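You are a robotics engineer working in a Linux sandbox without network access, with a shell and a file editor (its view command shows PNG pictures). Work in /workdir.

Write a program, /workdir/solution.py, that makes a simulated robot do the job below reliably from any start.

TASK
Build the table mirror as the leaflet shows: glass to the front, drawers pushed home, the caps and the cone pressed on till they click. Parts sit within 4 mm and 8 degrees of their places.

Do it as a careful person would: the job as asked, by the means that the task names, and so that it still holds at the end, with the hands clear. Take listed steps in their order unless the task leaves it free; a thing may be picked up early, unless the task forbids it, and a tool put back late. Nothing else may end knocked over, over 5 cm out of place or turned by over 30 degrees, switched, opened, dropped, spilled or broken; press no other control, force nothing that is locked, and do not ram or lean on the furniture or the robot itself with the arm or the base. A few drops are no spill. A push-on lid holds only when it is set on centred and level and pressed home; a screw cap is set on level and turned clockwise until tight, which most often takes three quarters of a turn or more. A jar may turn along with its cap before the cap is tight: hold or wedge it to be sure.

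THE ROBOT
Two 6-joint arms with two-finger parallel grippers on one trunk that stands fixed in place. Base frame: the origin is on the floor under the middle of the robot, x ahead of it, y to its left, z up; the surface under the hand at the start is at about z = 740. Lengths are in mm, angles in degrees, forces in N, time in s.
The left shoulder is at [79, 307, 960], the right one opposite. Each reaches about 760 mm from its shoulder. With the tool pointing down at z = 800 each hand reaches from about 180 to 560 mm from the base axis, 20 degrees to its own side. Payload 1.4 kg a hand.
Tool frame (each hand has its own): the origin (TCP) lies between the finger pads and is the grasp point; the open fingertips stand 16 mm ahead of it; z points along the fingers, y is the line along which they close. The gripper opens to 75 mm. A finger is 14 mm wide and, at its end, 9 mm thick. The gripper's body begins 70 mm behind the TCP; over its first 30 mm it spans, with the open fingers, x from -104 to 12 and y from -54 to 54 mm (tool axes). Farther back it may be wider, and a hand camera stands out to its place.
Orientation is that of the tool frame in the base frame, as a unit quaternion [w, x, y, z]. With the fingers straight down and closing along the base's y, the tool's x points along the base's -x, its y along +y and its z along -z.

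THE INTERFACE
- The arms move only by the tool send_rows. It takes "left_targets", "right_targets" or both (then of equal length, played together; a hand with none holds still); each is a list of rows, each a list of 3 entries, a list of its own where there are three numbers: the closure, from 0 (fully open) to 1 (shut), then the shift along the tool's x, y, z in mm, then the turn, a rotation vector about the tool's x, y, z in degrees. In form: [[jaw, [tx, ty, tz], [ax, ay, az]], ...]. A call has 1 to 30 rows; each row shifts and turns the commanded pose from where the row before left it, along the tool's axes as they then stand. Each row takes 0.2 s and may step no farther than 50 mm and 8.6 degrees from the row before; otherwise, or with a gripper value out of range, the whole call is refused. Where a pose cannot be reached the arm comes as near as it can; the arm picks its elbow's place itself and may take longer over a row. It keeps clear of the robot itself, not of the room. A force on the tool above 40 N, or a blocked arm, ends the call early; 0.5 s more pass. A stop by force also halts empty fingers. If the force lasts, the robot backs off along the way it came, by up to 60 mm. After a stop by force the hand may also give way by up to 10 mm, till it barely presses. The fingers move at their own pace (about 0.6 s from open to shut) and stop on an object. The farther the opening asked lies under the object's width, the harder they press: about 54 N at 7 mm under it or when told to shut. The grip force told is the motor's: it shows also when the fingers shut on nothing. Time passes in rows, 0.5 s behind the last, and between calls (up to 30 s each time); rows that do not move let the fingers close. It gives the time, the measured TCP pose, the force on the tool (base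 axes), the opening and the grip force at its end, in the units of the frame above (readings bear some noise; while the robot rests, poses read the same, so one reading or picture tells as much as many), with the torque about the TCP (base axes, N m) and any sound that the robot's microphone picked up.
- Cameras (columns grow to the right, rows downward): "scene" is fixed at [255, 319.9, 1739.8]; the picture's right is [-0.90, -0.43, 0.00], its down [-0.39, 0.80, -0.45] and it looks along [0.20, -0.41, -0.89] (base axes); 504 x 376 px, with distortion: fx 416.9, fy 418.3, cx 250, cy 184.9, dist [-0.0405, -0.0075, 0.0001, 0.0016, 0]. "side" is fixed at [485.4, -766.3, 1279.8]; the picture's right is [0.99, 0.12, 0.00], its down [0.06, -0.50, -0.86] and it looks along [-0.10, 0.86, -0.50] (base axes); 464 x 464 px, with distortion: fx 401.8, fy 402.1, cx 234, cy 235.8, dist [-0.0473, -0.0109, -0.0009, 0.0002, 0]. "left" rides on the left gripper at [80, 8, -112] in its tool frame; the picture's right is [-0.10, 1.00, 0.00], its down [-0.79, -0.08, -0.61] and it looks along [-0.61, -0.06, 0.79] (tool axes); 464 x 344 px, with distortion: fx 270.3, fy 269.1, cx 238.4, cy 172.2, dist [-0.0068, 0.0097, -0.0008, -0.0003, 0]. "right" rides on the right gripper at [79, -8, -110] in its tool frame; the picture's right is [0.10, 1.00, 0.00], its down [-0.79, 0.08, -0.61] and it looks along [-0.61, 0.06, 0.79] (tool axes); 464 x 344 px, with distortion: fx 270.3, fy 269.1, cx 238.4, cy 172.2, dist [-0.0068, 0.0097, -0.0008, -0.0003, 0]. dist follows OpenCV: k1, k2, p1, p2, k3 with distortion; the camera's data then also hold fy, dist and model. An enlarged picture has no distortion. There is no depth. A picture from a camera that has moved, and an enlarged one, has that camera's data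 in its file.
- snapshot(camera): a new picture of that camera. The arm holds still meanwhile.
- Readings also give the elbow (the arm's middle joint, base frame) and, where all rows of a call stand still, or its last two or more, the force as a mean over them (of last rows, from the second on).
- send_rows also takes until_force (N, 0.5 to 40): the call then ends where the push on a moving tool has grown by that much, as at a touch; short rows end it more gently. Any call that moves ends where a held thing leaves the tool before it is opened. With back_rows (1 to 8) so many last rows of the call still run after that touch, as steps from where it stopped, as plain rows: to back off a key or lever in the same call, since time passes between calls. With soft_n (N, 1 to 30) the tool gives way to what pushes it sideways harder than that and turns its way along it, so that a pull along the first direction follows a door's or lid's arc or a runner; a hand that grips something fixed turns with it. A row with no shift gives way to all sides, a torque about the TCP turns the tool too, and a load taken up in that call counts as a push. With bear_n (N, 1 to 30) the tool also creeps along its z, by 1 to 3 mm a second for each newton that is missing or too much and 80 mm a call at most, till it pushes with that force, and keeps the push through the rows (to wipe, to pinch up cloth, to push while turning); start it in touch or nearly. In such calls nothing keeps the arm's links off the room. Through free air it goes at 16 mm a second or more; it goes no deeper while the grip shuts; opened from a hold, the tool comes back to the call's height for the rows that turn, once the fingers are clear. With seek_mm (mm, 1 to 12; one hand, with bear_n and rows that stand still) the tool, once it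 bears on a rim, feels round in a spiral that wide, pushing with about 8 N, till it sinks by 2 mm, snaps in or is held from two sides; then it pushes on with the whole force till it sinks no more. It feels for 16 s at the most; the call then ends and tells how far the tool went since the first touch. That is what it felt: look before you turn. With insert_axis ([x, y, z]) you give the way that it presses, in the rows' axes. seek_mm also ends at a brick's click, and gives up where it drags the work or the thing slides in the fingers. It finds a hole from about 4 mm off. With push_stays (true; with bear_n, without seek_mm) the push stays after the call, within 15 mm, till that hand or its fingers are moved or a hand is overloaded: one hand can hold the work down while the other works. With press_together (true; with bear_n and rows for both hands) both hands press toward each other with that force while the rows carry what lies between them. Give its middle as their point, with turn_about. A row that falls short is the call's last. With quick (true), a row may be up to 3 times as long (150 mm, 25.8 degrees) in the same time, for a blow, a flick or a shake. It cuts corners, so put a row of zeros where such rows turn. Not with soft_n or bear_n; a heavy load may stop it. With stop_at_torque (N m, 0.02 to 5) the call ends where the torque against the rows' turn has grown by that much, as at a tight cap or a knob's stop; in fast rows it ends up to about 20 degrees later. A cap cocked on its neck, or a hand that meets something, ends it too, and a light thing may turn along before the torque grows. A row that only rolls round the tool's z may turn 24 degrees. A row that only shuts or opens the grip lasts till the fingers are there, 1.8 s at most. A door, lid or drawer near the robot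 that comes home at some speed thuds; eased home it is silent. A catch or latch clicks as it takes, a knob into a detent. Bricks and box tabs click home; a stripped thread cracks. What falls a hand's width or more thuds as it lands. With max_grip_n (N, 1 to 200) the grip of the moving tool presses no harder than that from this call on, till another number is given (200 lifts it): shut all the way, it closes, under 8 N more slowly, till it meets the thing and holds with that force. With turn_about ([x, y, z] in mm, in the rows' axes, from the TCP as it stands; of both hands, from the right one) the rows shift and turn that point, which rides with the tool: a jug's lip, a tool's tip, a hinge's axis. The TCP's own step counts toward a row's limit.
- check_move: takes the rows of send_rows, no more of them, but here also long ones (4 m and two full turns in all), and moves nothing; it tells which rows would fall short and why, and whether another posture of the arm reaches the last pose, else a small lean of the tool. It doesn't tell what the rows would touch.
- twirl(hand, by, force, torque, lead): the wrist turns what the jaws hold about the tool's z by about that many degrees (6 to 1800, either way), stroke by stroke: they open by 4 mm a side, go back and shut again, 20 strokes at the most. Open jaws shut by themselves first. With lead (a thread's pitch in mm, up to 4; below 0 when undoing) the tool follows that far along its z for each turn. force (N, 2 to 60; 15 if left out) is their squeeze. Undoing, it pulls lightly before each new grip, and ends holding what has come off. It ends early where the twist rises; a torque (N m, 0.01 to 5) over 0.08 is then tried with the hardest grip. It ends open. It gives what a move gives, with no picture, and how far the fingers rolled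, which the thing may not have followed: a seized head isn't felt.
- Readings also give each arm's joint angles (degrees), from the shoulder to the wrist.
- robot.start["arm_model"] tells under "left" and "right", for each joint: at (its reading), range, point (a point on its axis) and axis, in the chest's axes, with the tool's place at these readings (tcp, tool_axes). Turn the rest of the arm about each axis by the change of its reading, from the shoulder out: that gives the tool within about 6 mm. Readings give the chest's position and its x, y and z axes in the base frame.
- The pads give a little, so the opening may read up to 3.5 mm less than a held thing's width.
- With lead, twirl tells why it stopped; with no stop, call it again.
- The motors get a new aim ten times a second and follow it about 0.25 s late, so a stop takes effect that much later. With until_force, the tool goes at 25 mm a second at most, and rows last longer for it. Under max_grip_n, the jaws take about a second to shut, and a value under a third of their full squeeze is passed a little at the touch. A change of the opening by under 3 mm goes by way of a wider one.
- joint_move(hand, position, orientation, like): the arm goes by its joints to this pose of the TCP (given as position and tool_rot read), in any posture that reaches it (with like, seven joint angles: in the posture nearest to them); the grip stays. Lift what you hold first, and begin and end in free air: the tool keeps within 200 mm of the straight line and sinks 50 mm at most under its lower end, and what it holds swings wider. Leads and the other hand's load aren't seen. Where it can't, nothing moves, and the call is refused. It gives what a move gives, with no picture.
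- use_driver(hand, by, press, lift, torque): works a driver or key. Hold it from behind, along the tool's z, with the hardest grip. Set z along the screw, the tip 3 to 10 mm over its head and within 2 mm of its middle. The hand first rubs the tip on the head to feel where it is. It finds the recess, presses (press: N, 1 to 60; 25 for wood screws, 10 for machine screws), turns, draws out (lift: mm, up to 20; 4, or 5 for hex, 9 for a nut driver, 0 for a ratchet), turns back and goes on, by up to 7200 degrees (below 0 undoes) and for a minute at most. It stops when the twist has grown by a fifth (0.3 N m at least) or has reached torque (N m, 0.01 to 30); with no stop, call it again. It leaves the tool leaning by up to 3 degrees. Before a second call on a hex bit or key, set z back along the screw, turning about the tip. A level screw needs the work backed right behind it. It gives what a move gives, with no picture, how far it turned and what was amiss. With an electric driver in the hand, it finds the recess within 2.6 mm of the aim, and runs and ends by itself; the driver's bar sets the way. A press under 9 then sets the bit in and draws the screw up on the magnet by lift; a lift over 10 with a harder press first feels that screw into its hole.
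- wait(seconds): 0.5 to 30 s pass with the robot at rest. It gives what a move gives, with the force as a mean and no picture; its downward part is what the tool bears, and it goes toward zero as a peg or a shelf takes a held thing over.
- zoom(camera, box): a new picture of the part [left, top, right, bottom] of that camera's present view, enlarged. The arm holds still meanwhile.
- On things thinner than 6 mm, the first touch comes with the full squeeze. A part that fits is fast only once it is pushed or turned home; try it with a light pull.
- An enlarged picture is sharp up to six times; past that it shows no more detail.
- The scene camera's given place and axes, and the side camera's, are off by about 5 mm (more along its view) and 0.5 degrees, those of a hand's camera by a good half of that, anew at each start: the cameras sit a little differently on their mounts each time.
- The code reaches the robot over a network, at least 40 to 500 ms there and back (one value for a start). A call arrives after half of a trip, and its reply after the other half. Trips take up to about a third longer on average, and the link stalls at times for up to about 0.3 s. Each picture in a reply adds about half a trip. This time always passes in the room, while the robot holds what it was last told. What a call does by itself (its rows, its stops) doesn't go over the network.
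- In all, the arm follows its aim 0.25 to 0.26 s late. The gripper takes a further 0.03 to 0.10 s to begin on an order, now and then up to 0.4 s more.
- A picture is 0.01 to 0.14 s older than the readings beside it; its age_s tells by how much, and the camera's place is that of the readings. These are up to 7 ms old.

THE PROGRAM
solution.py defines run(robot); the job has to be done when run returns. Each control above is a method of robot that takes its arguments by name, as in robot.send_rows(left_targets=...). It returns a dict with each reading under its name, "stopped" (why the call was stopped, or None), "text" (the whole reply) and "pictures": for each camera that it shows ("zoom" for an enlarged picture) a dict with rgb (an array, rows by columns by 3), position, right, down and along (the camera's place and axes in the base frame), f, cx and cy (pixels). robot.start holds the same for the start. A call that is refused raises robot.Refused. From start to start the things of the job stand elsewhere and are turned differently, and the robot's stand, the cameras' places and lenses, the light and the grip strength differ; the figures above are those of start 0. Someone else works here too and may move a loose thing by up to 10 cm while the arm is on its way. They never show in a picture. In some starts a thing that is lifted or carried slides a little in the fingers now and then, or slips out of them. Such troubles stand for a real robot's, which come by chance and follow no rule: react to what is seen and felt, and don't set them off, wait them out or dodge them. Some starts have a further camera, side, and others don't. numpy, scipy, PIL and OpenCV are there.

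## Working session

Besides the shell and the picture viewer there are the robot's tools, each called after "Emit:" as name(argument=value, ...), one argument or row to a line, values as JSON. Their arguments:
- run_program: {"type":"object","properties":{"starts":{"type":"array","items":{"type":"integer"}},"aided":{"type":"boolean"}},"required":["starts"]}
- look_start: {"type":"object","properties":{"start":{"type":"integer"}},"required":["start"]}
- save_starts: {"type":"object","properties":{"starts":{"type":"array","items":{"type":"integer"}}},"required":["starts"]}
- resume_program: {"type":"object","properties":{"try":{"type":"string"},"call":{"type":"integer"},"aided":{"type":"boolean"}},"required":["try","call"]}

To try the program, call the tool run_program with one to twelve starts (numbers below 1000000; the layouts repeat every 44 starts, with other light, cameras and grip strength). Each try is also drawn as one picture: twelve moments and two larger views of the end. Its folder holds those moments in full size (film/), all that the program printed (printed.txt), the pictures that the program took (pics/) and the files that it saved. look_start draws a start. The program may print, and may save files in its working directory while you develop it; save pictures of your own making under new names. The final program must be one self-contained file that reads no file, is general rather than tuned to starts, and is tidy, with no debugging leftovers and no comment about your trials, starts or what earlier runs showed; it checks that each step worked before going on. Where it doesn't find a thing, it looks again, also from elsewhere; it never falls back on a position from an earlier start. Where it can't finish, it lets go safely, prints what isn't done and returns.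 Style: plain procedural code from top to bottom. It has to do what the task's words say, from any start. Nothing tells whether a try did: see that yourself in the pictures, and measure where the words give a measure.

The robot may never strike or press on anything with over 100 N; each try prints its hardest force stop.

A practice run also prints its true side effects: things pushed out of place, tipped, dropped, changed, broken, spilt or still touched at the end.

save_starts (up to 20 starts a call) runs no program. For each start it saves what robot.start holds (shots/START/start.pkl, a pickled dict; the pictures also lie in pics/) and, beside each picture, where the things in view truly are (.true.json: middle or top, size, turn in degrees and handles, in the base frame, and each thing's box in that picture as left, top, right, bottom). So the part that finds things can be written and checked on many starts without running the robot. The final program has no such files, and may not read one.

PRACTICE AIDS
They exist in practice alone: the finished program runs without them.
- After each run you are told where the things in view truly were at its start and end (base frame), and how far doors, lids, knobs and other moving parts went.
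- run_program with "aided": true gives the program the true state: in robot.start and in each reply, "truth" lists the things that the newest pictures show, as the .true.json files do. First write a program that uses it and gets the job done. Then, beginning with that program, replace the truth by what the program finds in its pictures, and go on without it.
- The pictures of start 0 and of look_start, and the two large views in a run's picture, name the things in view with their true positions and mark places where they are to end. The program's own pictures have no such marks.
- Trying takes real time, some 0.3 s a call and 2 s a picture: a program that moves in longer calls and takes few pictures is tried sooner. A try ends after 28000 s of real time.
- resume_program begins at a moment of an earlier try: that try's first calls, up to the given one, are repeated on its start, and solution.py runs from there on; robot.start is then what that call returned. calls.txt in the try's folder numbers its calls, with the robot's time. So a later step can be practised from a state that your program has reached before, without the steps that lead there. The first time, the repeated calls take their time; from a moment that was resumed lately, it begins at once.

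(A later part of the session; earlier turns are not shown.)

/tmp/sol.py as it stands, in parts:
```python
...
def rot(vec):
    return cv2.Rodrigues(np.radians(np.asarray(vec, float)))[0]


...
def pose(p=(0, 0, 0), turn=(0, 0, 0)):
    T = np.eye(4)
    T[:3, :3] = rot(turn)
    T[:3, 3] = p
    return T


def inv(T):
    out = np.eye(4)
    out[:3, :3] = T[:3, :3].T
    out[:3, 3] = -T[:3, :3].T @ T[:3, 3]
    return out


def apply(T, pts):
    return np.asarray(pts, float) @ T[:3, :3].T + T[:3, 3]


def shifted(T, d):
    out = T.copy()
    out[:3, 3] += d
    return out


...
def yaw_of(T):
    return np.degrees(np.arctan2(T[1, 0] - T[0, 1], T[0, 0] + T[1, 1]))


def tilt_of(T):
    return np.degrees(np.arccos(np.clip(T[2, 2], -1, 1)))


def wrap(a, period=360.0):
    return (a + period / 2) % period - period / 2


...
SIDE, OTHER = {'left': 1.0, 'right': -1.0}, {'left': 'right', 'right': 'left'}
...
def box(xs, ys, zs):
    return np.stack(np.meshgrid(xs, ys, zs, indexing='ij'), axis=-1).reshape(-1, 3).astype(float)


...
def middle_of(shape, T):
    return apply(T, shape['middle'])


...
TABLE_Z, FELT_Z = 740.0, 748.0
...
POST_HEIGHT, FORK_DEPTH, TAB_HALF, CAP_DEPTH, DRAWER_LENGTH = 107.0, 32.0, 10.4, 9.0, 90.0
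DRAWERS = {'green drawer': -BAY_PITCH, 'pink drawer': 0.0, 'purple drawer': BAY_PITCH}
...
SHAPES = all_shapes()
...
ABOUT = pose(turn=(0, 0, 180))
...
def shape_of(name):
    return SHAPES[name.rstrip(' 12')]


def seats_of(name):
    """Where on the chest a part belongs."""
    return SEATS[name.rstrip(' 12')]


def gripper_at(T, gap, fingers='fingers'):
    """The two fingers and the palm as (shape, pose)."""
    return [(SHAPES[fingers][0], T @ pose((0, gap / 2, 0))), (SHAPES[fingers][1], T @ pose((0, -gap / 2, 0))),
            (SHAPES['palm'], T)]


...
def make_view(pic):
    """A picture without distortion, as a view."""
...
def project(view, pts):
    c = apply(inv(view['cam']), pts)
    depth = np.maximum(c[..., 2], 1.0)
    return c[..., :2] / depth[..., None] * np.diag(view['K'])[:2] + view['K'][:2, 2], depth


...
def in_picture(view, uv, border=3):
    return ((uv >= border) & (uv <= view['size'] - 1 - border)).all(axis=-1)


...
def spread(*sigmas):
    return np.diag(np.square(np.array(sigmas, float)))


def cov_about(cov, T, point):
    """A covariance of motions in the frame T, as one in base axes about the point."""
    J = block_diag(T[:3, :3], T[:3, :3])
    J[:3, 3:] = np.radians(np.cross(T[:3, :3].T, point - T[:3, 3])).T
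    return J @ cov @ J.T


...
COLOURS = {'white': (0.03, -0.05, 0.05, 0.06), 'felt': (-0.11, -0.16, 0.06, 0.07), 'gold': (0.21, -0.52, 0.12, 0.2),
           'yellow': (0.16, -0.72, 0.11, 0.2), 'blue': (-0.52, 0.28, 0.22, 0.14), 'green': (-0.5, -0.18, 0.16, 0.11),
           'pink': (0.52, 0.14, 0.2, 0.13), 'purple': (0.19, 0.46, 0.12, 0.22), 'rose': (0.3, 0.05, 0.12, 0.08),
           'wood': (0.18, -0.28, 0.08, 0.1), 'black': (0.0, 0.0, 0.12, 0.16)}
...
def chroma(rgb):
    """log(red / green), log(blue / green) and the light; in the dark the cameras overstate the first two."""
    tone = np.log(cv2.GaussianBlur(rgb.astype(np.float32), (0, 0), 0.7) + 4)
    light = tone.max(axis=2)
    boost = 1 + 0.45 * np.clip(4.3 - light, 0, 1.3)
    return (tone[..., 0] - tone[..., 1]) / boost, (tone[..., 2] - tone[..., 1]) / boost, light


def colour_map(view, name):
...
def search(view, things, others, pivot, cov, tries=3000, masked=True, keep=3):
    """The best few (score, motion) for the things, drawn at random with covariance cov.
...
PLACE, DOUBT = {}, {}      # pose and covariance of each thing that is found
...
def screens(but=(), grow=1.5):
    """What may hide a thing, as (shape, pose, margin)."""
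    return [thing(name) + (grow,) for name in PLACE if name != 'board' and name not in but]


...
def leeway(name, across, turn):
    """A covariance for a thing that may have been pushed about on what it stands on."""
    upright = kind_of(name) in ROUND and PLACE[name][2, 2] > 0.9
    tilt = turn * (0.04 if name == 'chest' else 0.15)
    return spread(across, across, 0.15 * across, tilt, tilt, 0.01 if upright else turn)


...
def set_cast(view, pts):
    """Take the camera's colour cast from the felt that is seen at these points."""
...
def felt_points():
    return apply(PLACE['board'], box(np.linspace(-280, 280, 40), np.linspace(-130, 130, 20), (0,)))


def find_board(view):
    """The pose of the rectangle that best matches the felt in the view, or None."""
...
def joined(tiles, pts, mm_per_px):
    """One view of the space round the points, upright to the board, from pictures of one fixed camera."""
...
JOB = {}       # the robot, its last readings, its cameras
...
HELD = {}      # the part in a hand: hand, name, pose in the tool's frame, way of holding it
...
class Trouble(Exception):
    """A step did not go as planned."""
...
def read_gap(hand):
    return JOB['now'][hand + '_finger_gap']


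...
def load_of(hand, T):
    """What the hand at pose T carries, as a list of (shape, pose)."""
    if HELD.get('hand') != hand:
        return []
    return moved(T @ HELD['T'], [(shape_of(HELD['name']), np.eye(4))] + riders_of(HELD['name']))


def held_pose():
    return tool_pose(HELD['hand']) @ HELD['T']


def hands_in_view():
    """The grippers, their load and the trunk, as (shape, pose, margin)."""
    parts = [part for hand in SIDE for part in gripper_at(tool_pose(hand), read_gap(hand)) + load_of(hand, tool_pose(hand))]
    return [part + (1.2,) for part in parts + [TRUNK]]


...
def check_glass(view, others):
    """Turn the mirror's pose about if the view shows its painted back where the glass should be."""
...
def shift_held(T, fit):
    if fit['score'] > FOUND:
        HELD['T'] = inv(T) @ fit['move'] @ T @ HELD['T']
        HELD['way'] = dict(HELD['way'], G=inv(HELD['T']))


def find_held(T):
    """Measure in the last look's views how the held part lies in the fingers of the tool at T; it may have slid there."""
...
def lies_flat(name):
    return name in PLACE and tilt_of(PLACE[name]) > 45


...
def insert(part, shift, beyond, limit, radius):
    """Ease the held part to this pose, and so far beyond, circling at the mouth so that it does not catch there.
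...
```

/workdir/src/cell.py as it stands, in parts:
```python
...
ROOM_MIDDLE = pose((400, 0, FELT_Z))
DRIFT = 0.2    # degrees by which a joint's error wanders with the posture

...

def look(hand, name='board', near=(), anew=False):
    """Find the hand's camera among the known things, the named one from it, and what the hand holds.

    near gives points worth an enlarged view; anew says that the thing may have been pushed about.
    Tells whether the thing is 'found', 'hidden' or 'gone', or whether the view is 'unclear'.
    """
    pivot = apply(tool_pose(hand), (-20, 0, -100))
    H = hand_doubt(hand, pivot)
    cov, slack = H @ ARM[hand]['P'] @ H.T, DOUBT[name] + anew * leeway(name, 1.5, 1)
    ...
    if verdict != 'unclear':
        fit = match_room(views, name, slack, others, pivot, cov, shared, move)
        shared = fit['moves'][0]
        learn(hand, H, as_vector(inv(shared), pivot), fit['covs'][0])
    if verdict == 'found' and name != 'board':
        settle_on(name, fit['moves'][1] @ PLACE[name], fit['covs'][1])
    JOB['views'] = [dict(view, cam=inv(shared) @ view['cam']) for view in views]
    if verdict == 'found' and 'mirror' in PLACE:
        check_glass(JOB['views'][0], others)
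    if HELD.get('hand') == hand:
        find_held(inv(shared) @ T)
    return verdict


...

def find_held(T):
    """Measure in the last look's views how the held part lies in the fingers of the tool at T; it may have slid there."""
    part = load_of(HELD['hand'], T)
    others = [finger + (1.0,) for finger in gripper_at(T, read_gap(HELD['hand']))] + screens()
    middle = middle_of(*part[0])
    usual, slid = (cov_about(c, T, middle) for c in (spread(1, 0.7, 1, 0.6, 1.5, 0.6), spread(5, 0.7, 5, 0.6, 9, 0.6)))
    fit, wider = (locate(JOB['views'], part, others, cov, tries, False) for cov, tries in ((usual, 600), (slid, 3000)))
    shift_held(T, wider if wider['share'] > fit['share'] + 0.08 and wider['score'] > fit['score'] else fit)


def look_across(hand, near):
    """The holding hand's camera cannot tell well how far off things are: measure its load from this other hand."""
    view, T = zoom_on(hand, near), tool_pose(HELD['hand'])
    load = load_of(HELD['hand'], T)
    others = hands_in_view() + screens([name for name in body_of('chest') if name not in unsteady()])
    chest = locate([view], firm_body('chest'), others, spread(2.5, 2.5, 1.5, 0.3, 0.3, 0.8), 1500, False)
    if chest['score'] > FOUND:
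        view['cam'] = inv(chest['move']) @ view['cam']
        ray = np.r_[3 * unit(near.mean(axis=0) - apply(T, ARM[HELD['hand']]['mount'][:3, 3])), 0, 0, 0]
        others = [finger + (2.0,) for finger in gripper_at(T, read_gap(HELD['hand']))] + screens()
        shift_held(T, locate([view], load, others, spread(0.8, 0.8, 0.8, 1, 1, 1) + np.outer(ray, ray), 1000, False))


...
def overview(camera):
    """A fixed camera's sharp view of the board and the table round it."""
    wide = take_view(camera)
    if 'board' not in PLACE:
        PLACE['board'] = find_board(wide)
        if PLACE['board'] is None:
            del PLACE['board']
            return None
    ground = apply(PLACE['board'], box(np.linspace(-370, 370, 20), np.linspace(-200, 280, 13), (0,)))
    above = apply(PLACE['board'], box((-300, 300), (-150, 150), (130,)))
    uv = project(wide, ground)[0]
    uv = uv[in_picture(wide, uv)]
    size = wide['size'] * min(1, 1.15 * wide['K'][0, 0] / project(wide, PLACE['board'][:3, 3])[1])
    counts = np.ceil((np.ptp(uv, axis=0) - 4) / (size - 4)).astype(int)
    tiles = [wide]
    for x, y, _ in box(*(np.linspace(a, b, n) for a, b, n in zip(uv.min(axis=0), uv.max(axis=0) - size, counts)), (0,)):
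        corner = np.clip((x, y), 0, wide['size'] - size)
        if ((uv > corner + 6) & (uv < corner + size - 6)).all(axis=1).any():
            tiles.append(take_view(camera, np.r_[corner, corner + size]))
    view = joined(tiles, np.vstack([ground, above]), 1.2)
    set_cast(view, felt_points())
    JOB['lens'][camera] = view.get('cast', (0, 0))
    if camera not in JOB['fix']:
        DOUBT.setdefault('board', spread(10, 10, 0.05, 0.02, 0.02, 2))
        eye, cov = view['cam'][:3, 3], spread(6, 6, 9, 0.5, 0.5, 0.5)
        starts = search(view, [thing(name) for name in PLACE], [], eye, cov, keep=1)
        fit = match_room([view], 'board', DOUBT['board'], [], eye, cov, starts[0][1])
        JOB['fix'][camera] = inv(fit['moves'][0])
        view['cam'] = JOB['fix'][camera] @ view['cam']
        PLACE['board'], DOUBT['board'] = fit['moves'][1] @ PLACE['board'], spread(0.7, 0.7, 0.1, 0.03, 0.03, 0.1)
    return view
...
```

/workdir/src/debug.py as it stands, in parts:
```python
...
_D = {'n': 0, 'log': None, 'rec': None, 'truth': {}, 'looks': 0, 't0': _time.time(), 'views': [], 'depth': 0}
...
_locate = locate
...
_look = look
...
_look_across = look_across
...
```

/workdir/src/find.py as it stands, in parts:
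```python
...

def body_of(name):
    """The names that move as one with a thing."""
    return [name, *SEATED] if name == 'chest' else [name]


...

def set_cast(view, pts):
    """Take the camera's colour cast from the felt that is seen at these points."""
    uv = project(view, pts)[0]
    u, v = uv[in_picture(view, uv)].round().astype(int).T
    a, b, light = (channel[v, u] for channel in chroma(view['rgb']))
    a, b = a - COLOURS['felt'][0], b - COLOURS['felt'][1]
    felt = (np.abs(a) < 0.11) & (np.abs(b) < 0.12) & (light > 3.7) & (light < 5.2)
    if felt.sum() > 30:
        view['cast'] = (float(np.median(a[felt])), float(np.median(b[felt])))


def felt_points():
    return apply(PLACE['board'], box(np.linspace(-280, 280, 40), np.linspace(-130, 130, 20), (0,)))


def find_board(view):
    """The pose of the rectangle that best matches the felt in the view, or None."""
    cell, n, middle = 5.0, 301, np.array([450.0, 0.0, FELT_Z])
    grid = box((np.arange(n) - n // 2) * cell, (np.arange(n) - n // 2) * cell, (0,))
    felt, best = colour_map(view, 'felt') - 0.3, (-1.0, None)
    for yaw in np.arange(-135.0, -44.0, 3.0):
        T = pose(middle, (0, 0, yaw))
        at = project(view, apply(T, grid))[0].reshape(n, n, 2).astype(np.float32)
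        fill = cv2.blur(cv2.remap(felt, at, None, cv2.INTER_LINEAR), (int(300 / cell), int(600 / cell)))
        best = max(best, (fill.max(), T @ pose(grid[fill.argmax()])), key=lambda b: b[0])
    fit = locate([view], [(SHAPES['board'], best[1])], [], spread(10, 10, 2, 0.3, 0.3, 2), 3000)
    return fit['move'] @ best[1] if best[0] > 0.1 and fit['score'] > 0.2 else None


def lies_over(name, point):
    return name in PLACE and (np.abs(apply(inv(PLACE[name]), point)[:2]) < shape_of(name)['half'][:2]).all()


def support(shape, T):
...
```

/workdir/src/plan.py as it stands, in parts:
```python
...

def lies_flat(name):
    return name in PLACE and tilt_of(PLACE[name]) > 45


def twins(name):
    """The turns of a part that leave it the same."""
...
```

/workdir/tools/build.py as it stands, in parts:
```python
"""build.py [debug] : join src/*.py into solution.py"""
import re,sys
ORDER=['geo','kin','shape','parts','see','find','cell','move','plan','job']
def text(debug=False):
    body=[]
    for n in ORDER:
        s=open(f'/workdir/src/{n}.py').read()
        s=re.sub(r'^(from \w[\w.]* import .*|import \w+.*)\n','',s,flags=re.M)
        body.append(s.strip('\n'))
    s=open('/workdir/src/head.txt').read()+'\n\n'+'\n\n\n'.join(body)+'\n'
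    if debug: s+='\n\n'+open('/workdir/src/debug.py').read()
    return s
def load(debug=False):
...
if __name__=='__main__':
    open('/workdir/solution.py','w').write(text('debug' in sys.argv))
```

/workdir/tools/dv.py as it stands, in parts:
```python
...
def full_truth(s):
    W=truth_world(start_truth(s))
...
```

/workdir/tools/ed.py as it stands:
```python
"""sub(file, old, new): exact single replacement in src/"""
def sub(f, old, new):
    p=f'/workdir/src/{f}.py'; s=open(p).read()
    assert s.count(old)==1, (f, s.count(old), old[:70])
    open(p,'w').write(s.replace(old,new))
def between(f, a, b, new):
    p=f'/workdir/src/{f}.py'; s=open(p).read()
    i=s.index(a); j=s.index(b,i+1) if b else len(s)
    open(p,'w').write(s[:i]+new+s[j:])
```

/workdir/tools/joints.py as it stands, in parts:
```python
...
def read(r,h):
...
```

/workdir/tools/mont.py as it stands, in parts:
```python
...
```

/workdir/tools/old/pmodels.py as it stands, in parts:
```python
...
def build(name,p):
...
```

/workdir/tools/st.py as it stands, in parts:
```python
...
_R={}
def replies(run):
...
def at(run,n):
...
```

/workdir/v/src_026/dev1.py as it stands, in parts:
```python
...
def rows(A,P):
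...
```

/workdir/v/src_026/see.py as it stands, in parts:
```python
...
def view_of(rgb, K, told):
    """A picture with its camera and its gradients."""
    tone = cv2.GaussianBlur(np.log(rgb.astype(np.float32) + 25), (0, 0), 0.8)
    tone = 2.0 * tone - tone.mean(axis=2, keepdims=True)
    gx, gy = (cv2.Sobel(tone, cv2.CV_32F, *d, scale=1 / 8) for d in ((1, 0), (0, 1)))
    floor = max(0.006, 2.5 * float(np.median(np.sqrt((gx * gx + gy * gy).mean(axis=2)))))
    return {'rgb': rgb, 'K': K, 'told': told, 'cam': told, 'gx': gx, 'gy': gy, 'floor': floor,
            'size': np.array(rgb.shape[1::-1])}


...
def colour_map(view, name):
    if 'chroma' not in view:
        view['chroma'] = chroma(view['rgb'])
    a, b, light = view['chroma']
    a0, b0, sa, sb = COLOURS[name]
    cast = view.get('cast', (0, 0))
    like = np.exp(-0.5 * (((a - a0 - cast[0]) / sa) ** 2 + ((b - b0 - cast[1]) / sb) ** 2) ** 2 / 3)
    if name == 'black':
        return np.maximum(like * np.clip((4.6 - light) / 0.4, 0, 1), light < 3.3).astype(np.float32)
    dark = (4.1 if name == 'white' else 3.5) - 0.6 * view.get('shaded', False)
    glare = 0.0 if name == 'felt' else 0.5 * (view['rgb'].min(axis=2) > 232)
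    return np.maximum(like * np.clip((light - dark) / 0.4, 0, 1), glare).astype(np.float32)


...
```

View /workdir/v/a.png

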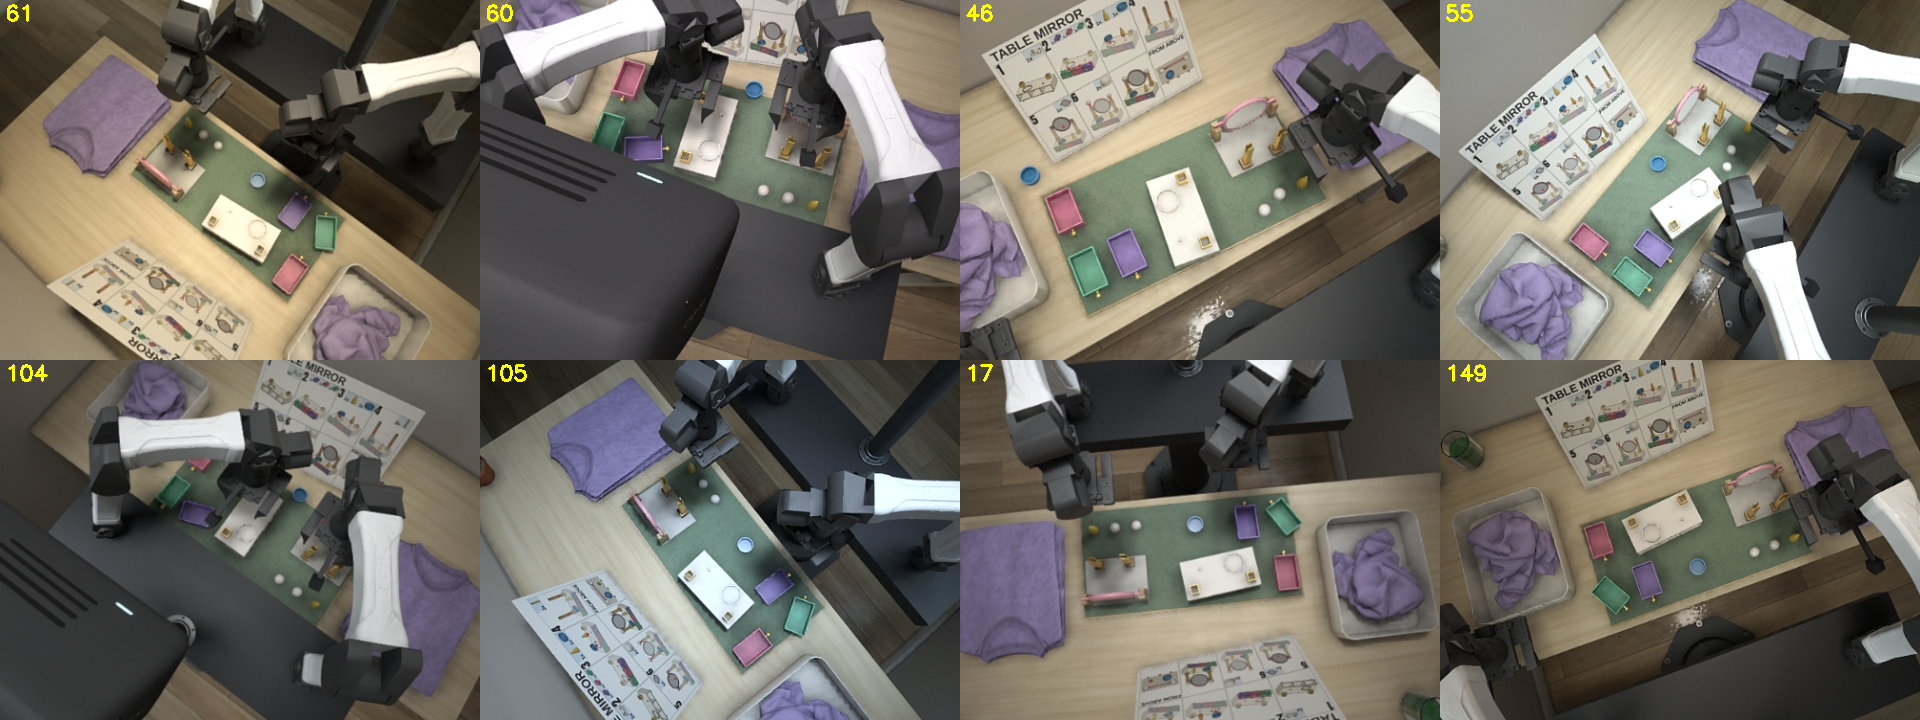

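```bash
cd /workdir && python3 - <<'E'
import sys; sys.path.insert(0,'tools')
from ed import *
between('find','def set_cast','def felt_points','''def set_cast(view, pts):
    """Take the camera's colour cast from the felt that is seen at these points."""
    uv = project(view, pts)[0]
    u, v = uv[in_picture(view, uv)].round().astype(int).T
    a, b, light = (channel[v, u] for channel in chroma(view['rgb']))
    offs = np.c_[a, b][(light > 3.7) & (light < 5.2)] - COLOURS['felt'][:2]
    for gate in (0.13, 0.09, 0.09):
        felt = offs[(np.abs(offs - view['cast']) < gate).all(axis=1)]
        if len(felt) > 30:
            view['cast'] = np.median(felt, axis=0).tolist()


''')
between('find','def find_board','def lies_over','''def find_board(view):
    """The pose of the rectangle that best matches the felt in the view, or None, and the colour cast under which it does."""
    cell, n, best = 5.0, 301, (0.2, None, (0, 0))
    grid = box((np.arange(n) - n // 2) * cell, (np.arange(n) - n // 2) * cell, (0,))
    frames = [pose((450, 0, FELT_Z), (0, 0, yaw)) for yaw in range(-135, -44, 3)]
    maps = [project(view, apply(T, grid))[0].reshape(n, n, 2).astype(np.float32) for T in frames]
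    for cast in ((0, 0), (0.08, -0.08), (-0.08, 0.08), (-0.07, -0.07), (0.05, 0.05)):
        tinted = dict(view, cast=cast)
        felt = colour_map(tinted, 'felt')
        fills = [cv2.blur(cv2.remap(felt, at, None, cv2.INTER_LINEAR), (int(300 / cell), int(600 / cell))) for at in maps]
        frame, spot = divmod(np.argmax(fills), n * n)
        T = frames[frame] @ pose(grid[spot])
        fit = locate([tinted], [(SHAPES['board'], T)], [], spread(12, 12, 2, 0.3, 0.3, 2.5), 3000)
        best = max(best, (fit['score'], fit['move'] @ T, cast), key=lambda option: option[0])
    return best[1:]


''')
sub('see',"""    return {'rgb': rgb, 'K': K, 'told': told, 'cam': told, 'gx': gx, 'gy': gy, 'floor': floor,
""","""    return {'rgb': rgb, 'K': K, 'told': told, 'cam': told, 'gx': gx, 'gy': gy, 'floor': floor, 'cast': (0, 0),
""")
sub('see',"    cast = view.get('cast', (0, 0))\n","    cast = view['cast']\n")
sub('cell',"""        PLACE['board'] = find_board(wide)
""","""        PLACE['board'], wide['cast'] = find_board(wide)
""")
sub('cell',"""    view = joined(tiles, np.vstack([ground, above]), 1.2)
    set_cast(view, felt_points())
    JOB['lens'][camera] = view.get('cast', (0, 0))
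""","""    view = dict(joined(tiles, np.vstack([ground, above]), 1.2), cast=wide['cast'])
    set_cast(view, felt_points())
    JOB['lens'][camera] = view['cast']
""")
E
cat > /tmp/c2.py <<'E'
import sys; sys.path.insert(0,'/workdir/tools')
from dv import *
import build; m=build.load()
import os
for s in map(int,sys.argv[1:]):
    S=pickle.load(open(f'/workdir/shots/{s}/start.pkl','rb')); W=full_truth(s); out=f'{s:3d}'
    for cam in ('scene','side'):
        if cam not in S['pictures']: continue
        v=m.make_view(S['pictures'][cam]); 
        sc=[]; loc=m.locate
        def locate(*a,**k):
            r=loc(*a,**k); sc.append(r['score']); return r
        m.locate=locate
        B,c=m.find_board(v); m.locate=loc
        e=999 if B is None else np.linalg.norm((B-W['board'])[:3,3])
        out+=f' | {cam} '+('NONE' if B is None else f"{e:3.0f}mm {abs(wrap(yaw_of(B)-yaw_of(W['board']))):.1f}")+f' {max(sc):.2f} k{np.argmax(sc)}'+(' BAD' if e>30 else '')
    print(out,flush=True)
E
export OMP_NUM_THREADS=1; (timeout 550 python3 /tmp/c2.py $(seq 0 19) $(seq 44 63) > /tmp/o1.txt &  timeout 550 python3 /tmp/c2.py $(seq 88 107) $(seq 132 151) > /tmp/o2.txt; wait); cat /tmp/o1.txt /tmp/o2.txt | wc -l; cat /tmp/o1.txt /tmp/o2.txt | grep BAD; cat /tmp/o1.txt | head -20
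```

```text
80
  7 | scene  10mm 0.4 0.39 k1 | side 341mm 0.3 0.53 k4 BAD
 12 | scene   4mm 0.2 0.56 k0 | side NONE 0.09 k1 BAD
 19 | scene  20mm 0.5 0.47 k0 | side NONE 0.14 k3 BAD
 48 | scene  13mm 0.6 0.48 k0 | side NONE 0.11 k2 BAD
 55 | scene 688mm 5.5 0.45 k4 BAD | side  11mm 0.1 0.41 k0
 95 | scene  10mm 0.1 0.53 k0 | side 308mm 0.3 0.42 k4 BAD
104 | scene   8mm 0.1 0.24 k0 | side  33mm 0.0 0.27 k0 BAD
106 | scene   8mm 0.7 0.52 k0 | side 393mm 0.1 0.37 k4 BAD
136 | scene   3mm 0.4 0.52 k0 | side 813mm 0.1 0.23 k1 BAD
  0 | scene   4mm 0.2 0.57 k0 | side   6mm 0.1 0.52 k0
  1 | scene  11mm 0.0 0.46 k0 | side  12mm 0.4 0.44 k4
  2 | scene  10mm 0.4 0.53 k0 | side   4mm 0.2 0.39 k2
  3 | scene   5mm 0.3 0.42 k0 | side  20mm 2.2 0.26 k0
  4 | scene   8mm 0.1 0.37 k0 | side   8mm 0.3 0.42 k0
  5 | scene   4mm 0.7 0.39 k0 | side   8mm 1.7 0.29 k0
  6 | scene   7mm 0.2 0.52 k0 | side  11mm 0.1 0.45 k4
  7 | scene  10mm 0.4 0.39 k1 | side 341mm 0.3 0.53 k4 BAD
  8 | scene   3mm 0.3 0.50 k0 | side   5mm 0.1 0.38 k0
  9 | scene   9mm 0.6 0.46 k0 | side  14mm 0.5 0.34 k0
 10 | scene   8mm 0.1 0.48 k4 | side   5mm 0.1 0.43 k0
 11 | scene  10mm 0.2 0.51 k0 | side  14mm 0.1 0.47 k0
 12 | scene   4mm 0.2 0.56 k0 | side NONE 0.09 k1 BAD
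 13 | scene  12mm 0.2 0.41 k0 | side  16mm 0.0 0.32 k1
 14 | scene   4mm 0.2 0.49 k0 | side   7mm 0.5 0.46 k1
 15 | scene   2mm 0.1 0.42 k4 | side  10mm 1.0 0.33 k0
 16 | scene   7mm 0.3 0.39 k0 | side  17mm 0.0 0.29 k0
 17 | scene   7mm 0.1 0.49 k0 | side   9mm 0.0 0.44 k0
 18 | scene   8mm 0.1 0.52 k0 | side  13mm 0.1 0.32 k1
 19 | scene  20mm 0.5 0.47 k0 | side NONE 0.14 k3 BAD
```

```bash
cd /workdir && python3 - <<'E'
import sys; sys.path.insert(0,'tools')
from ed import *
sub('find',"(-0.07, -0.07), (0.05, 0.05)):","(-0.07, -0.07)):")
E
export OMP_NUM_THREADS=1; (timeout 550 python3 /tmp/c2.py $(seq 0 19) $(seq 44 63) > /tmp/o1.txt &  timeout 550 python3 /tmp/c2.py $(seq 88 107) $(seq 132 151) > /tmp/o2.txt; wait); cat /tmp/o1.txt /tmp/o2.txt | wc -l; cat /tmp/o1.txt /tmp/o2.txt | grep BAD;  cat /tmp/o1.txt /tmp/o2.txt | awk '{print $6}' | sort | head -5 | tr '\n' ' '
```

```text
80
  7 | scene  10mm 0.4 0.39 k1 | side  33mm 0.1 0.38 k0 BAD
 12 | scene   4mm 0.2 0.56 k0 | side NONE 0.09 k1 BAD
 19 | scene  20mm 0.5 0.47 k0 | side NONE 0.14 k3 BAD
 48 | scene  13mm 0.6 0.48 k0 | side NONE 0.11 k2 BAD
104 | scene   8mm 0.1 0.24 k0 | side  33mm 0.0 0.27 k0 BAD
136 | scene   3mm 0.4 0.52 k0 | side 813mm 0.1 0.23 k1 BAD
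0.21 0.24 0.25 0.25 0.31 
```

```bash
cd /workdir && cat tools/st.py; grep -n "TAKE green\|SEEK green\|LOOK . green" runs/027_start60/debug.txt | cut -c1-220 | head -20; ls -la runs/02[567]*/replies.pkl | awk '{print $5/1e6, $9}'
```

```text
"""at(run, n): module with the state of a run after call n, whose robot replays the recorded replies"""
import sys,os,pickle; sys.path.insert(0,'/workdir/tools')
os.environ['REPLAY']='1'
import build, numpy as np, cv2
from mont import mont
_R={}
def replies(run):
    if run not in _R:
        out=[]
        with open(f'/workdir/runs/{run}/replies.pkl','rb') as f:
            out.append((None,None,pickle.load(f)))
            try:
                while True: out.append(pickle.load(f))
            except EOFError: pass
        _R[run]=out
    return _R[run]
class Robot:
    class Refused(Exception): pass
    def __init__(s,run,n):
        s.R=replies(run); s.n=n
        s.start=next(r[2] for r in s.R[n::-1] if 'left_position' in r[2])
    def __getattr__(s,control):
        def f(**kw):
            s.n+=1; c,k,r=s.R[s.n]
            assert c==control,(s.n,c,control)
            return dict(r,pictures={c:dict(p,rgb=cv2.imdecode(p['rgb'],1)) for c,p in r.get('pictures',{}).items()})
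        return f
os.makedirs('/tmp/w',exist_ok=True)
m=build.load(True)
m._say=lambda *a:print(*a)
def at(run,n):
    os.chdir('/tmp/w')
    m.restore(Robot(run,n),run,n)
    m._D['last']=next((r[2]['truth'] for r in replies(run)[n::-1] if r[2].get('truth')),[])
    return m
def draw(view,things,others=(),scale=2,col=(0,255,255),sp=6,r=10):
    im=cv2.resize(view['rgb'][...,::-1],None,fx=scale,fy=scale,interpolation=cv2.INTER_CUBIC).copy()
    if things:
        for p in m.project(view,m.outline(view,things,others,spacing=sp)[0])[0]:
            q=(p+0.5)*scale-0.5
            cv2.circle(im,(int(q[0]*16),int(q[1]*16)),r,col,-1,cv2.LINE_AA,4)
    return im
def show(hand,scale=2,sp=7,r=14,out='/workdir/v/a.png',which=None,extra=()):
    T=m.tool_pose(hand)
    th=[m.thing(n) for n in m.PLACE]+m.load_of(hand,T)+list(extra); ot=[p+(1.0,) for p in m.gripper_at(T,m.read_gap(hand))]
    vs=m.JOB['views'] if which is None else [m.JOB['views'][which]]
    ims=[draw(v,th,ot,scale,sp=sp,r=r) for v in vs]
    h=min(len(i) for i in ims)
    cv2.imwrite(out,np.hstack([i[:h] for i in ims]))
8:[11] SEEK green drawer 1 0.38(0.62,0.45,134) 0.35(0.57,0.44,128) 0.38(0.42,0.86,102) 0.22(0.38,0.39,132) 0.24(0.37,0.49,115) at [269.9 269.4 765. ] up [0. 0. 1.] t0 true [([242.0, 265.0, 765.0], 0)]
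68:[53] TAKE green drawer left pitch 0 w 58 cost 6.8 t=169
71:[57] LOOK l green drawer found fix [ 2.9 -2.8  0. ] m 804/1140 0.57(0.77,0.62,182)
74:[59] LOOK l green drawer found fix [-0.3  0.4  0.4] m 438/561
94:[73] LOOK l green drawer found fix [ 0.3  0.4 -0.2] m 983/1261 0.59(0.80,0.63,186)
96:[73] TAKE green drawer left pitch 30 w 58 cost 4.1 t=230
99:[77] LOOK l green drawer found fix [ 0.3 -3.1  0.7] m 758/1267 0.34(0.51,0.54,170)
102:[79] LOOK l green drawer found fix [ 0.8  0.9 -0.3] m 357/593
335:[230] SEEK green drawer 1 0.11(0.22,0.28,120) 0.25(0.42,0.43,56) 0.23(0.39,0.40,78) 0.20(0.30,0.49,88) 0.19(0.45,0.19,138) 0.19(0.51,0.09,132) 0.17(0.34,0.28,112) 0.27(0.48,0.37,100) 0.12(0.33,0.09,136) 0.15(0.29,0.3
337:[233] SEEK green drawer 1 NONE
342:[235] SEEK green drawer 1 0.08(0.19,0.17,150) 0.08(0.19,0.18,160) 0.08(0.19,0.19,86) 0.03(0.07,0.09,130) 0.06(0.16,0.12,154) 0.06(0.12,0.29,114) 0.07(0.16,0.15,126) 0.07(0.15,0.25,95) 0.08(0.18,0.24,110) 0.06(0.16,0.
346:[237] SEEK green drawer 1 0.15(0.19,0.66,11) 0.19(0.23,0.78,12) 0.34(0.41,0.77,13) 0.22(0.30,0.63,12) 0.17(0.24,0.58,12) 0.15(0.19,0.69,7) 0.10(0.15,0.52,8) 0.15(0.22,0.57,12) 0.24(0.38,0.45,52) 0.32(0.71,0.22,48) 0.
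350:[239] SEEK green drawer 1 0.21(0.47,0.22,128) 0.25(0.51,0.25,127) 0.18(0.48,0.10,163) 0.16(0.42,0.13,186) 0.16(0.41,0.13,148) 0.21(0.47,0.23,128) 0.16(0.40,0.16,126) 0.24(0.51,0.25,127) 0.25(0.56,0.22,166) 0.20(0.32,
354:[241] SEEK green drawer 1 0.10(0.25,0.14,98) 0.11(0.24,0.21,60) 0.07(0.18,0.10,89) 0.07(0.18,0.10,94) 0.05(0.16,0.07,100) 0.14(0.29,0.25,56) 0.11(0.28,0.11,104) 0.06(0.17,0.11,89) 0.08(0.20,0.13,60) 0.05(0.14,0.08,92
358:[243] SEEK green drawer 1 NONE
362:[245] SEEK green drawer 1 NONE
367:[248] SEEK green drawer 1 NONE
371:[250] SEEK green drawer 1 0.00(0.00,0.00,0) 0.00(0.00,0.42,6) 0.00(0.00,0.00,0) 0.00(0.00,0.37,6) 0.13(0.26,0.30,15) 0.07(0.13,0.35,10) 0.03(0.08,0.14,12) 0.12(0.29,0.16,14) 0.20(0.43,0.24,12) 0.01(0.02,0.34,11) 0.13
375:[252] SEEK green drawer 1 NONE
379:[254] SEEK green drawer 1 0.06(0.16,0.07,61) 0.13(0.42,0.00,12) 0.26(0.86,0.00,4) 0.21(0.45,0.25,36) 0.07(0.24,0.00,85) 0.05(0.16,0.00,84) 0.11(0.37,0.00,35) 0.05(0.17,0.00,52) 0.09(0.27,0.04,108) 0.09(0.23,0.12,42) 
60.7098 runs/025_start10/replies.pkl
119.341 runs/025_start11/replies.pkl
63.9508 runs/025_start12/replies.pkl
138.031 runs/025_start2/replies.pkl
42.4119 runs/025_start4/replies.pkl
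65.2532 runs/025_start6/replies.pkl
49.7297 runs/025_start7/replies.pkl
50.7193 runs/025_start9/replies.pkl
58.7772 runs/026_start1/replies.pkl
59.4346 runs/026_start13/replies.pkl
55.0472 runs/026_start14/replies.pkl
50.8496 runs/026_start15/replies.pkl
20.7405 runs/026_start16/replies.pkl
105.316 runs/026_start17/replies.pkl
61.3699 runs/026_start18/replies.pkl
51.8921 runs/026_start3/replies.pkl
89.3755 runs/027_start19/replies.pkl
59.7251 runs/027_start46/replies.pkl
60.0063 runs/027_start54/replies.pkl
56.4813 runs/027_start55/replies.pkl
61.0323 runs/027_start58/replies.pkl
50.2968 runs/027_start60/replies.pkl
6.84358 runs/027_start61/replies.pkl
54.9735 runs/027_start62/replies.pkl
```

```bash
cd /workdir && cat > /tmp/rev.py <<'E'
import sys,re; sys.path.insert(0,'/workdir/tools')
import st; from st import *
m=st.m; m._say=lambda *a:None
for run in sys.argv[1:]:
    out=run
    L=open(f'/workdir/runs/{run}/debug.txt').read().splitlines()
    for i,l in enumerate(L):
        x=re.search(r'^\[(\d+)\] LOOK (.) (\w+ drawer) found.*\(',l)
        if not x: continue
        n=int(x[1]); name=x[3]; hand={'l':'left','r':'right'}[x[2]]
        at(run,n-2); m._D['views']=[]
        if name not in m.PLACE: continue
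        try: m._look(hand,name,m.apply(m.PLACE[name],m.box((-25,25),(-10,40),(0,30))),True)
        except AssertionError: continue
        views=m.JOB['views'][:1]; others=m.hands_in_view()+m.screens([name])
        r=[]
        for turn in (np.eye(4),m.pose((0,90,0),(0,0,180))):
            T=m.PLACE[name]@turn
            f=m._locate(views,[(m.shape_of(name),T)],others,m.leeway(name,2,1.5),600)
            r.append(f"{f['score']:.2f}/{f['amount']*(f['score']-0.3):.0f}")
        out+='  '+name[:2]+' '+' '.join(r)
    print(out,flush=True); st._R.clear()
E
export OMP_NUM_THREADS=1; (timeout 550 python3 /tmp/rev.py 027_start60 027_start19 027_start46 027_start54 027_start55 027_start58 027_start62 > /tmp/o1.txt 2>&1 &  timeout 550 python3 /tmp/rev.py 026_start{1,13,14,15,16,17,18,3} > /tmp/o2.txt 2>&1; wait); cat /tmp/o1.txt /tmp/o2.txt
```

```text
027_start60  gr 0.57/49 0.94/90  gr 0.57/52 0.91/91  gr 0.35/9 0.54/38
027_start19  pi 0.58/55 0.27/-7  pi 0.72/81 0.31/2  pi 0.64/59 0.59/45  gr 0.72/97 0.56/54  gr 0.77/108 0.62/65  gr 0.57/46 0.49/29  pu 0.80/115 0.59/59  pu 0.73/102 0.60/62  pu 0.61/54 0.48/28
027_start46  pi 0.62/52 0.55/37  pi 0.66/61 0.53/35  gr 0.50/35 0.41/16  pu 0.64/58 0.52/35
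027_start54  pu 0.59/49 0.54/37  gr 0.55/50 0.38/17  gr 0.66/75 0.37/16  gr 0.62/53 0.54/37  pi 0.55/41 0.47/26
027_start55  pi 0.57/46 0.54/36  gr 0.52/36 0.41/16  pu 0.56/42 0.49/28
027_start58  pu 0.57/46 0.48/28  gr 0.59/49 0.49/30  pi 0.51/38 0.26/-7  pi 0.62/56 0.37/13  pi 0.63/55 0.46/25
027_start62  pu 0.66/61 0.55/40  gr 0.58/46 0.50/31  pi 0.53/38 0.46/25
026_start1  pi 0.71/80 0.57/49  pi 0.77/63 0.61/40  gr 0.74/76 0.61/49  pu 0.81/111 0.63/67  pu 0.71/95 0.59/60  pu 0.58/45 0.49/29
026_start13  gr 0.62/76 0.47/36  gr 0.70/94 0.46/33  gr 0.51/35 0.49/29  pu 0.72/98 0.47/35  pu 0.60/70 0.45/31  pu 0.59/50 0.50/31  pi 0.44/28 0.27/-7  pi 0.57/54 0.32/5  pi 0.69/67 0.56/41
026_start14  gr 0.66/61 0.51/32  pi 0.54/42 0.25/-10  pi 0.57/48 0.35/10  pi 0.67/65 0.58/45  pu 0.69/66 0.59/46
026_start15  pi 0.54/40 0.47/25  pu 0.59/48 0.52/33  gr 0.64/57 0.55/37
026_start16  pi 0.65/60 0.51/33
026_start17  pi 0.60/51 0.54/36  pu 0.54/41 0.54/37  gr 0.54/40 0.46/24
026_start18  pu 0.57/46 0.52/33  gr 0.53/37 0.52/33  pi 0.54/40 0.42/18
026_start3  pi 0.55/42 0.47/27  gr 0.74/104 0.58/59  gr 0.68/89 0.55/53  gr 0.56/45 0.53/36  pu 0.82/123 0.66/77  pu 0.73/105 0.61/69  pu 0.62/53 0.56/40
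```

```bash
cd /workdir && python3 - <<'E'
import sys; sys.path.insert(0,'tools')
from ed import *
sub('cell','''def look(hand, name='board', near=(), anew=False):''','''def check_knob(view, name, others):
    """Turn a drawer's pose about if the view shows its knob at the other end."""
    poses = [PLACE[name], PLACE[name] @ pose((0, DRAWER_LENGTH, 0)) @ ABOUT]
    fits = [locate([view], [(shape_of(name), T)], others + screens([name]), leeway(name, 2, 1.5), 600) for T in poses]
    own, about = (fit['amount'] * (fit['score'] - 0.3) for fit in fits)
    if about > 1.2 * own + 5:
        PLACE[name] = fits[1]['move'] @ poses[1]
        raise Trouble(f'the {name} faces the other way')


def look(hand, name='board', near=(), anew=False):''')
sub('cell','''        check_glass(JOB['views'][0], others)
''','''        check_glass(JOB['views'][0], others)
    if verdict == 'found' and anew and name in DRAWERS and not lies_flat(name):
        check_knob(JOB['views'][0], name, others)
''')
sub('plan','''def lies_flat(name):
    return name in PLACE and tilt_of(PLACE[name]) > 45


''','')
sub('find','''def body_of(name):''','''def lies_flat(name):
    return name in PLACE and tilt_of(PLACE[name]) > 45


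def body_of(name):''')
E
cat /tmp/mir.py; python3 /tmp/mir.py '02[67]' | head -70
```

```text
import re,glob,numpy as np,sys
def vec(s): return np.array(list(map(float,s.split())))
for f in sorted(glob.glob('runs/'+sys.argv[1]+'*/debug.txt')):
    own=acr=None; lags=[]; on=False; k=0; posts=[]
    for l in open(f):
        m=re.search(r'MEASURE post.*r\[([^]]*)\] err',l)
        if m and not on: posts.append(vec(m[1]))
        m=re.search(r'TAKE mirror (\w+) pitch (-?\d+)',l)
        if m: on=True; g=m[1][0]+m[2]; k=0
        if not on: continue
        m=re.search(r'held mirror (slid|by)[ A-Z]*\[[^]]*\] inchest \[([^]]*)\] r\[([^]]*)\] err \[([^]]*)\]',l)
        if m:
            if m[1]=='slid': own=[vec(x) for x in m.groups()[1:]]
            else: acr=[vec(x) for x in m.groups()[1:]]
            lags=[]
        m=re.search(r'lag \[([^]]*)\]',l)
        if m: lags.append(vec(m[1]))
        if ('STUCK mirror' in l or 'WENT_IN mirror' in l) and acr:
            print(f.split('/')[1][:3]+'/'+f.split('/')[1][9:].ljust(2),g,k,'OK ' if 'WENT' in l else 'xx ','yaw own-acr',round(own[1][2]-acr[1][2],1),'err',acr[2],'lags',*[x for x in lags[:2]]); k+=1
026/1  r45 0 xx  yaw own-acr 0.6 err [ 0.1 -1.8  0.9] lags [ 3.4 -1.6 -4.2]
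026/1  r45 1 OK  yaw own-acr 0.3 err [0.6 1.7 0.6] lags [ 0.6  0.1 -0.8] [-0.2  0.3 -0. ]
026/13 r45 0 OK  yaw own-acr 0.1 err [1.1 1.2 2.3] lags [-0.5 -0.5 -0. ] [-1.5 -0.7  1.9]
026/15 r56 0 xx  yaw own-acr -0.1 err [-0.4  0.1  1.4] lags [ 2.  -3.8 -7.9]
026/15 r56 1 OK  yaw own-acr 0.0 err [0.2 1.  1. ] lags [ 0.5 -0.2 -2.8] [ 0.9 -0.7 -2.8]
026/17 r30 0 OK  yaw own-acr -0.2 err [-0.2 -0.1  1.2] lags [ 0.4 -0.9 -0.7] [-0.1 -0.   1.1]
026/18 r15 0 OK  yaw own-acr 1.1 err [-0.2 -0.6  2. ] lags [ 0.8  0.8 -0.9] [ 1.4 -0.3  0.5]
026/3  r45 0 OK  yaw own-acr 0.1 err [-0.2  1.   0.3] lags [ 1.5  0.9 -2.1] [ 0.8  0.5 -1.7]
027/19 r45 0 xx  yaw own-acr 1.1 err [-0.4 -0.5  1.5] lags [ 5.4 -0.2 -5.9]
027/19 r45 1 xx  yaw own-acr 1.2 err [ 0.  -1.3  2.3] lags [ 1.3 -4.  -8. ]
027/19 r45 2 xx  yaw own-acr 1.1 err [-0.2 -0.8  2.3] lags [ 3.8 -2.  -5.8]
027/19 r45 3 xx  yaw own-acr 1.2 err [-0.1 -1.5  2.3] lags [ 2.3 -5.2 -7. ]
027/19 r45 4 xx  yaw own-acr 0.8 err [-0.5 -1.5  1.8] lags [ 0.6 -4.5 -7.1]
027/19 r45 5 xx  yaw own-acr 1.0 err [-1.2 -1.2  1.8] lags [ 3.  -3.5 -7.1]
027/19 r45 6 xx  yaw own-acr 1.0 err [-0.8 -0.7  1.3] lags [ 1.5 -1.5 -7. ]
027/19 r45 7 xx  yaw own-acr 0.5 err [-1.2 -2.   2.8] lags [ 3.  -3.7 -8.4]
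027/19 r45 0 OK  yaw own-acr 1.0 err [1.  0.3 1. ] lags [ 6.1  0.6 -3.5] [-2.9  0.3  7.7]
027/46 r45 0 OK  yaw own-acr 0.4 err [ 0.  -0.3  1.8] lags [ 0.1  0.6 -2.7] [ 0.6  0.5 -1.7]
027/54 r56 0 OK  yaw own-acr 0.5 err [-0.2  1.4 -0.5] lags [ 2.1 -0.3 -1.3] [ 1.2 -0.2 -0.5]
027/55 r45 0 xx  yaw own-acr 1.1 err [-1.2 -1.4  1.6] lags [ 4.4 -0.5 -6.1]
027/55 r45 1 OK  yaw own-acr -0.1 err [0.  0.9 1.2] lags [-0.7  1.  -0.2] [ 0.2  0.8 -0.8]
027/58 r30 0 xx  yaw own-acr 0.0 err [-0.7 -1.1  1.2] lags [ 1.2 -2.7 -6.9]
027/58 r30 1 xx  yaw own-acr -0.0 err [-1.4 -1.7  1.1] lags [ 0.8 -2.3 -6.9]
027/58 r30 2 xx  yaw own-acr 0.0 err [-1.1 -1.3  0.7] lags [ 4.  -0.7 -6. ]
027/58 r30 3 xx  yaw own-acr 0.0 err [-1.3 -1.   0.9] lags [ 1.  -3.3 -6.6]
027/58 r30 4 OK  yaw own-acr 0.1 err [-0.7 -1.3  2.1] lags [-1.  -0.1 -1.2] [-0.9  0.1  0.5]
027/62 r15 0 xx  yaw own-acr 0.9 err [ 0.3 -1.1  1.6] lags [-1.3 -1.3 -7. ]
027/62 r15 1 OK  yaw own-acr 1.1 err [ 0.  -1.2  2.5] lags [ 1.2  0.7 -1.7] [ 0.7  1.4 -0.6]
```

```bash
cd /workdir && python3 - <<'E'
import sys; sys.path.insert(0,'tools')
from ed import *
between('cell','def find_held','def look_across','''def find_held(T):
    """Measure in the last look's views how the held part lies in the fingers of the tool at T; it may have slid there."""
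    firm = 1.0
    if HELD['name'] == 'mirror':     # it lies flat between the pads, which is surer than a view of its edge
        normal = HELD['T'][:3, 1] * np.sign(HELD['T'][1, 1])
        flat = pose(turn=np.degrees(np.cross(normal, (0, 1, 0)))) @ HELD['T']
        HELD['T'], firm = shifted(flat, (0, -flat[1, 3], 0)), FIRM
    part = load_of(HELD['hand'], T)
    others = [finger + (1.0,) for finger in gripper_at(T, read_gap(HELD['hand']))] + screens()
    usual, slid = (cov_about(spread(shift, 0.7 * firm, shift, 0.6 * firm, turn, 0.6 * firm), T, middle_of(*part[0]))
                   for shift, turn in ((1, 1.5), (5, 9)))
    fit, wider = (locate(JOB['views'], part, others, cov, tries, False) for cov, tries in ((usual, 600), (slid, 3000)))
    shift_held(T, wider if wider['share'] > fit['share'] + 0.08 and wider['score'] > fit['score'] else fit)


''')
sub('cell',"DRIFT = 0.2 ","FIRM = 0.3\nDRIFT = 0.2 ")
E
cat > tools/t_mirror.py <<'E'
"""t_mirror.py "['FIRM=..', ...]" RUN... : replay the mirror's line-up looks with variants; errors against the truth"""
import sys,re; sys.path.insert(0,'/workdir/tools')
import st; from st import *
def vec(s): return np.array(list(map(float,s.split())))
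m=st.m; m._say=lambda *a:None
variants=eval(sys.argv[1])
tot=[[] for _ in variants]
for run in sys.argv[2:]:
    ns=[]
    for l in open(f'/workdir/runs/{run}/debug.txt'):
        x=re.search(r'^\[(\d+)\] ACROSS.*held mirror by \[[^]]*\] inchest \[([^]]*)\]',l)
        if x and 165<vec(x[2])[2]<190: ns.append(int(x[1]))
    if not ns: continue
    out=run.ljust(12)
    for k,code in enumerate(variants):
        exec(code,m.__dict__); rows=[]
        for n in ns[:4]:
            at(run,n-3); R=replies(run); tr={}
            for r in R[n-4:n+1]:
                for t in r[2].get('truth') or []: tr[t['name']]=t
            ch=[t for k_,t in tr.items() if 'chest' in k_][0]; mi=[t for k_,t in tr.items() if 'round' in k_][0]
            ty=(m.rot((0,0,-ch['yaw']))@(np.array(mi['centre'])-ch['centre']))[1]; tyaw=m.wrap(mi['yaw']-ch['yaw'])
            h=m.HELD['hand']; spots=m.box((-80,80),(0,),(-m.TAB_HALF,))
            near=np.vstack([m.apply(m.PLACE['chest']@m.seats_of('mirror')[0],spots),m.apply(m.held_pose(),spots)])
            m.JOB['robot'].n=n-3; m._D['views']=[]
            m._look(h,'chest',near); A=m.inv(m.PLACE['chest'])@m.held_pose(); sc=m._D['loc'][-2]
            m._look_across(m.OTHER[h],near); B=m.inv(m.PLACE['chest'])@m.held_pose()
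            rows.append([m.yaw_of(A)-tyaw,A[1,3]-ty,m.yaw_of(B)-tyaw,B[1,3]-ty,float(sc[5:9])])
        r=np.mean(rows,0); tot[k].append(r); out+=' | %4.1f %4.1f  %4.1f %4.1f %.2f'%tuple(r)
    print(out,flush=True); st._R.clear()
print('mean',*[np.mean(t,0).round(2).tolist() for t in tot]); print('sd',*[np.std(t,0).round(2).tolist() for t in tot])
E
export OMP_NUM_THREADS=1; V="['FIRM=1','FIRM=0.3','FIRM=0.05']"; (timeout 550 python3 tools/t_mirror.py "$V" 027_start{19,46,54,55,58,62} > /tmp/o1.txt 2>&1 &  timeout 550 python3 tools/t_mirror.py "$V" 026_start{1,13,15,17,18,3} > /tmp/o2.txt 2>&1; wait); cat /tmp/o1.txt /tmp/o2.txt
```

```text
027_start19  |  1.1 -0.4   0.3 -0.7 0.85 |  0.3  0.6  -0.1  0.2 0.85 |  0.5  0.4   0.0  0.0 0.78
027_start46  |  0.0  0.4  -0.3  0.1 0.89 |  0.0  0.4  -0.3  0.1 0.88 |  0.2  0.1  -0.1  0.0 0.76
027_start54  | -0.1  1.1  -0.9  1.3 0.83 | -0.2  1.2  -1.0  1.3 0.81 | -0.0  0.9  -0.7  1.0 0.72
027_start55  | -0.0  0.1  -0.5 -0.5 0.88 |  0.1  0.1  -0.6 -0.1 0.87 |  0.3 -0.0  -0.5  0.0 0.80
027_start58  | -0.0 -0.4  -1.1 -1.0 0.88 | -0.8  0.3  -1.5 -0.7 0.88 | -0.7  0.1  -1.4 -0.8 0.80
027_start62  |  1.2 -1.3   0.5 -2.0 0.77 |  0.2 -0.1   0.2 -1.3 0.69 |  0.3 -0.1   0.1 -1.3 0.68
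mean [0.36, -0.08, -0.33, -0.46, 0.85] [-0.05, 0.41, -0.56, -0.07, 0.83] [0.09, 0.24, -0.43, -0.18, 0.76]
sd [0.58, 0.76, 0.58, 1.0, 0.04] [0.38, 0.41, 0.56, 0.79, 0.07] [0.4, 0.35, 0.52, 0.72, 0.04]
026_start1   | -0.4  0.1  -0.8 -0.5 0.79 | -0.5  0.2  -0.6 -0.5 0.76 | -0.6 -0.1  -0.2 -1.0 0.64
026_start13  | -0.1  1.0  -0.4  0.6 0.83 |  0.0  0.8   0.3  0.8 0.83 | -0.0  0.7  -0.2  0.3 0.82
026_start15  |  0.6  0.1  -0.1  0.2 0.83 |  0.5  0.1  -0.2  0.2 0.81 |  0.7 -0.2   0.1 -0.3 0.68
026_start17  |  0.6 -0.2   0.2 -0.9 0.80 |  0.6 -0.2   0.2 -0.8 0.79 |  0.8 -0.4   0.4 -1.1 0.69
026_start18  |  1.2 -0.9   0.3 -1.3 0.77 | -0.1  0.6  -0.2 -0.6 0.73 | -0.1  0.3  -0.1 -0.7 0.66
026_start3   |  0.1  1.0  -0.1  0.2 0.84 |  0.0  0.9  -0.0  0.0 0.83 |  0.1  0.6   0.4 -0.1 0.71
mean [0.33, 0.19, -0.14, -0.28, 0.81] [0.1, 0.43, -0.1, -0.14, 0.79] [0.15, 0.14, 0.07, -0.48, 0.7]
sd [0.53, 0.66, 0.37, 0.66, 0.03] [0.4, 0.39, 0.3, 0.56, 0.04] [0.48, 0.42, 0.24, 0.49, 0.06]
```

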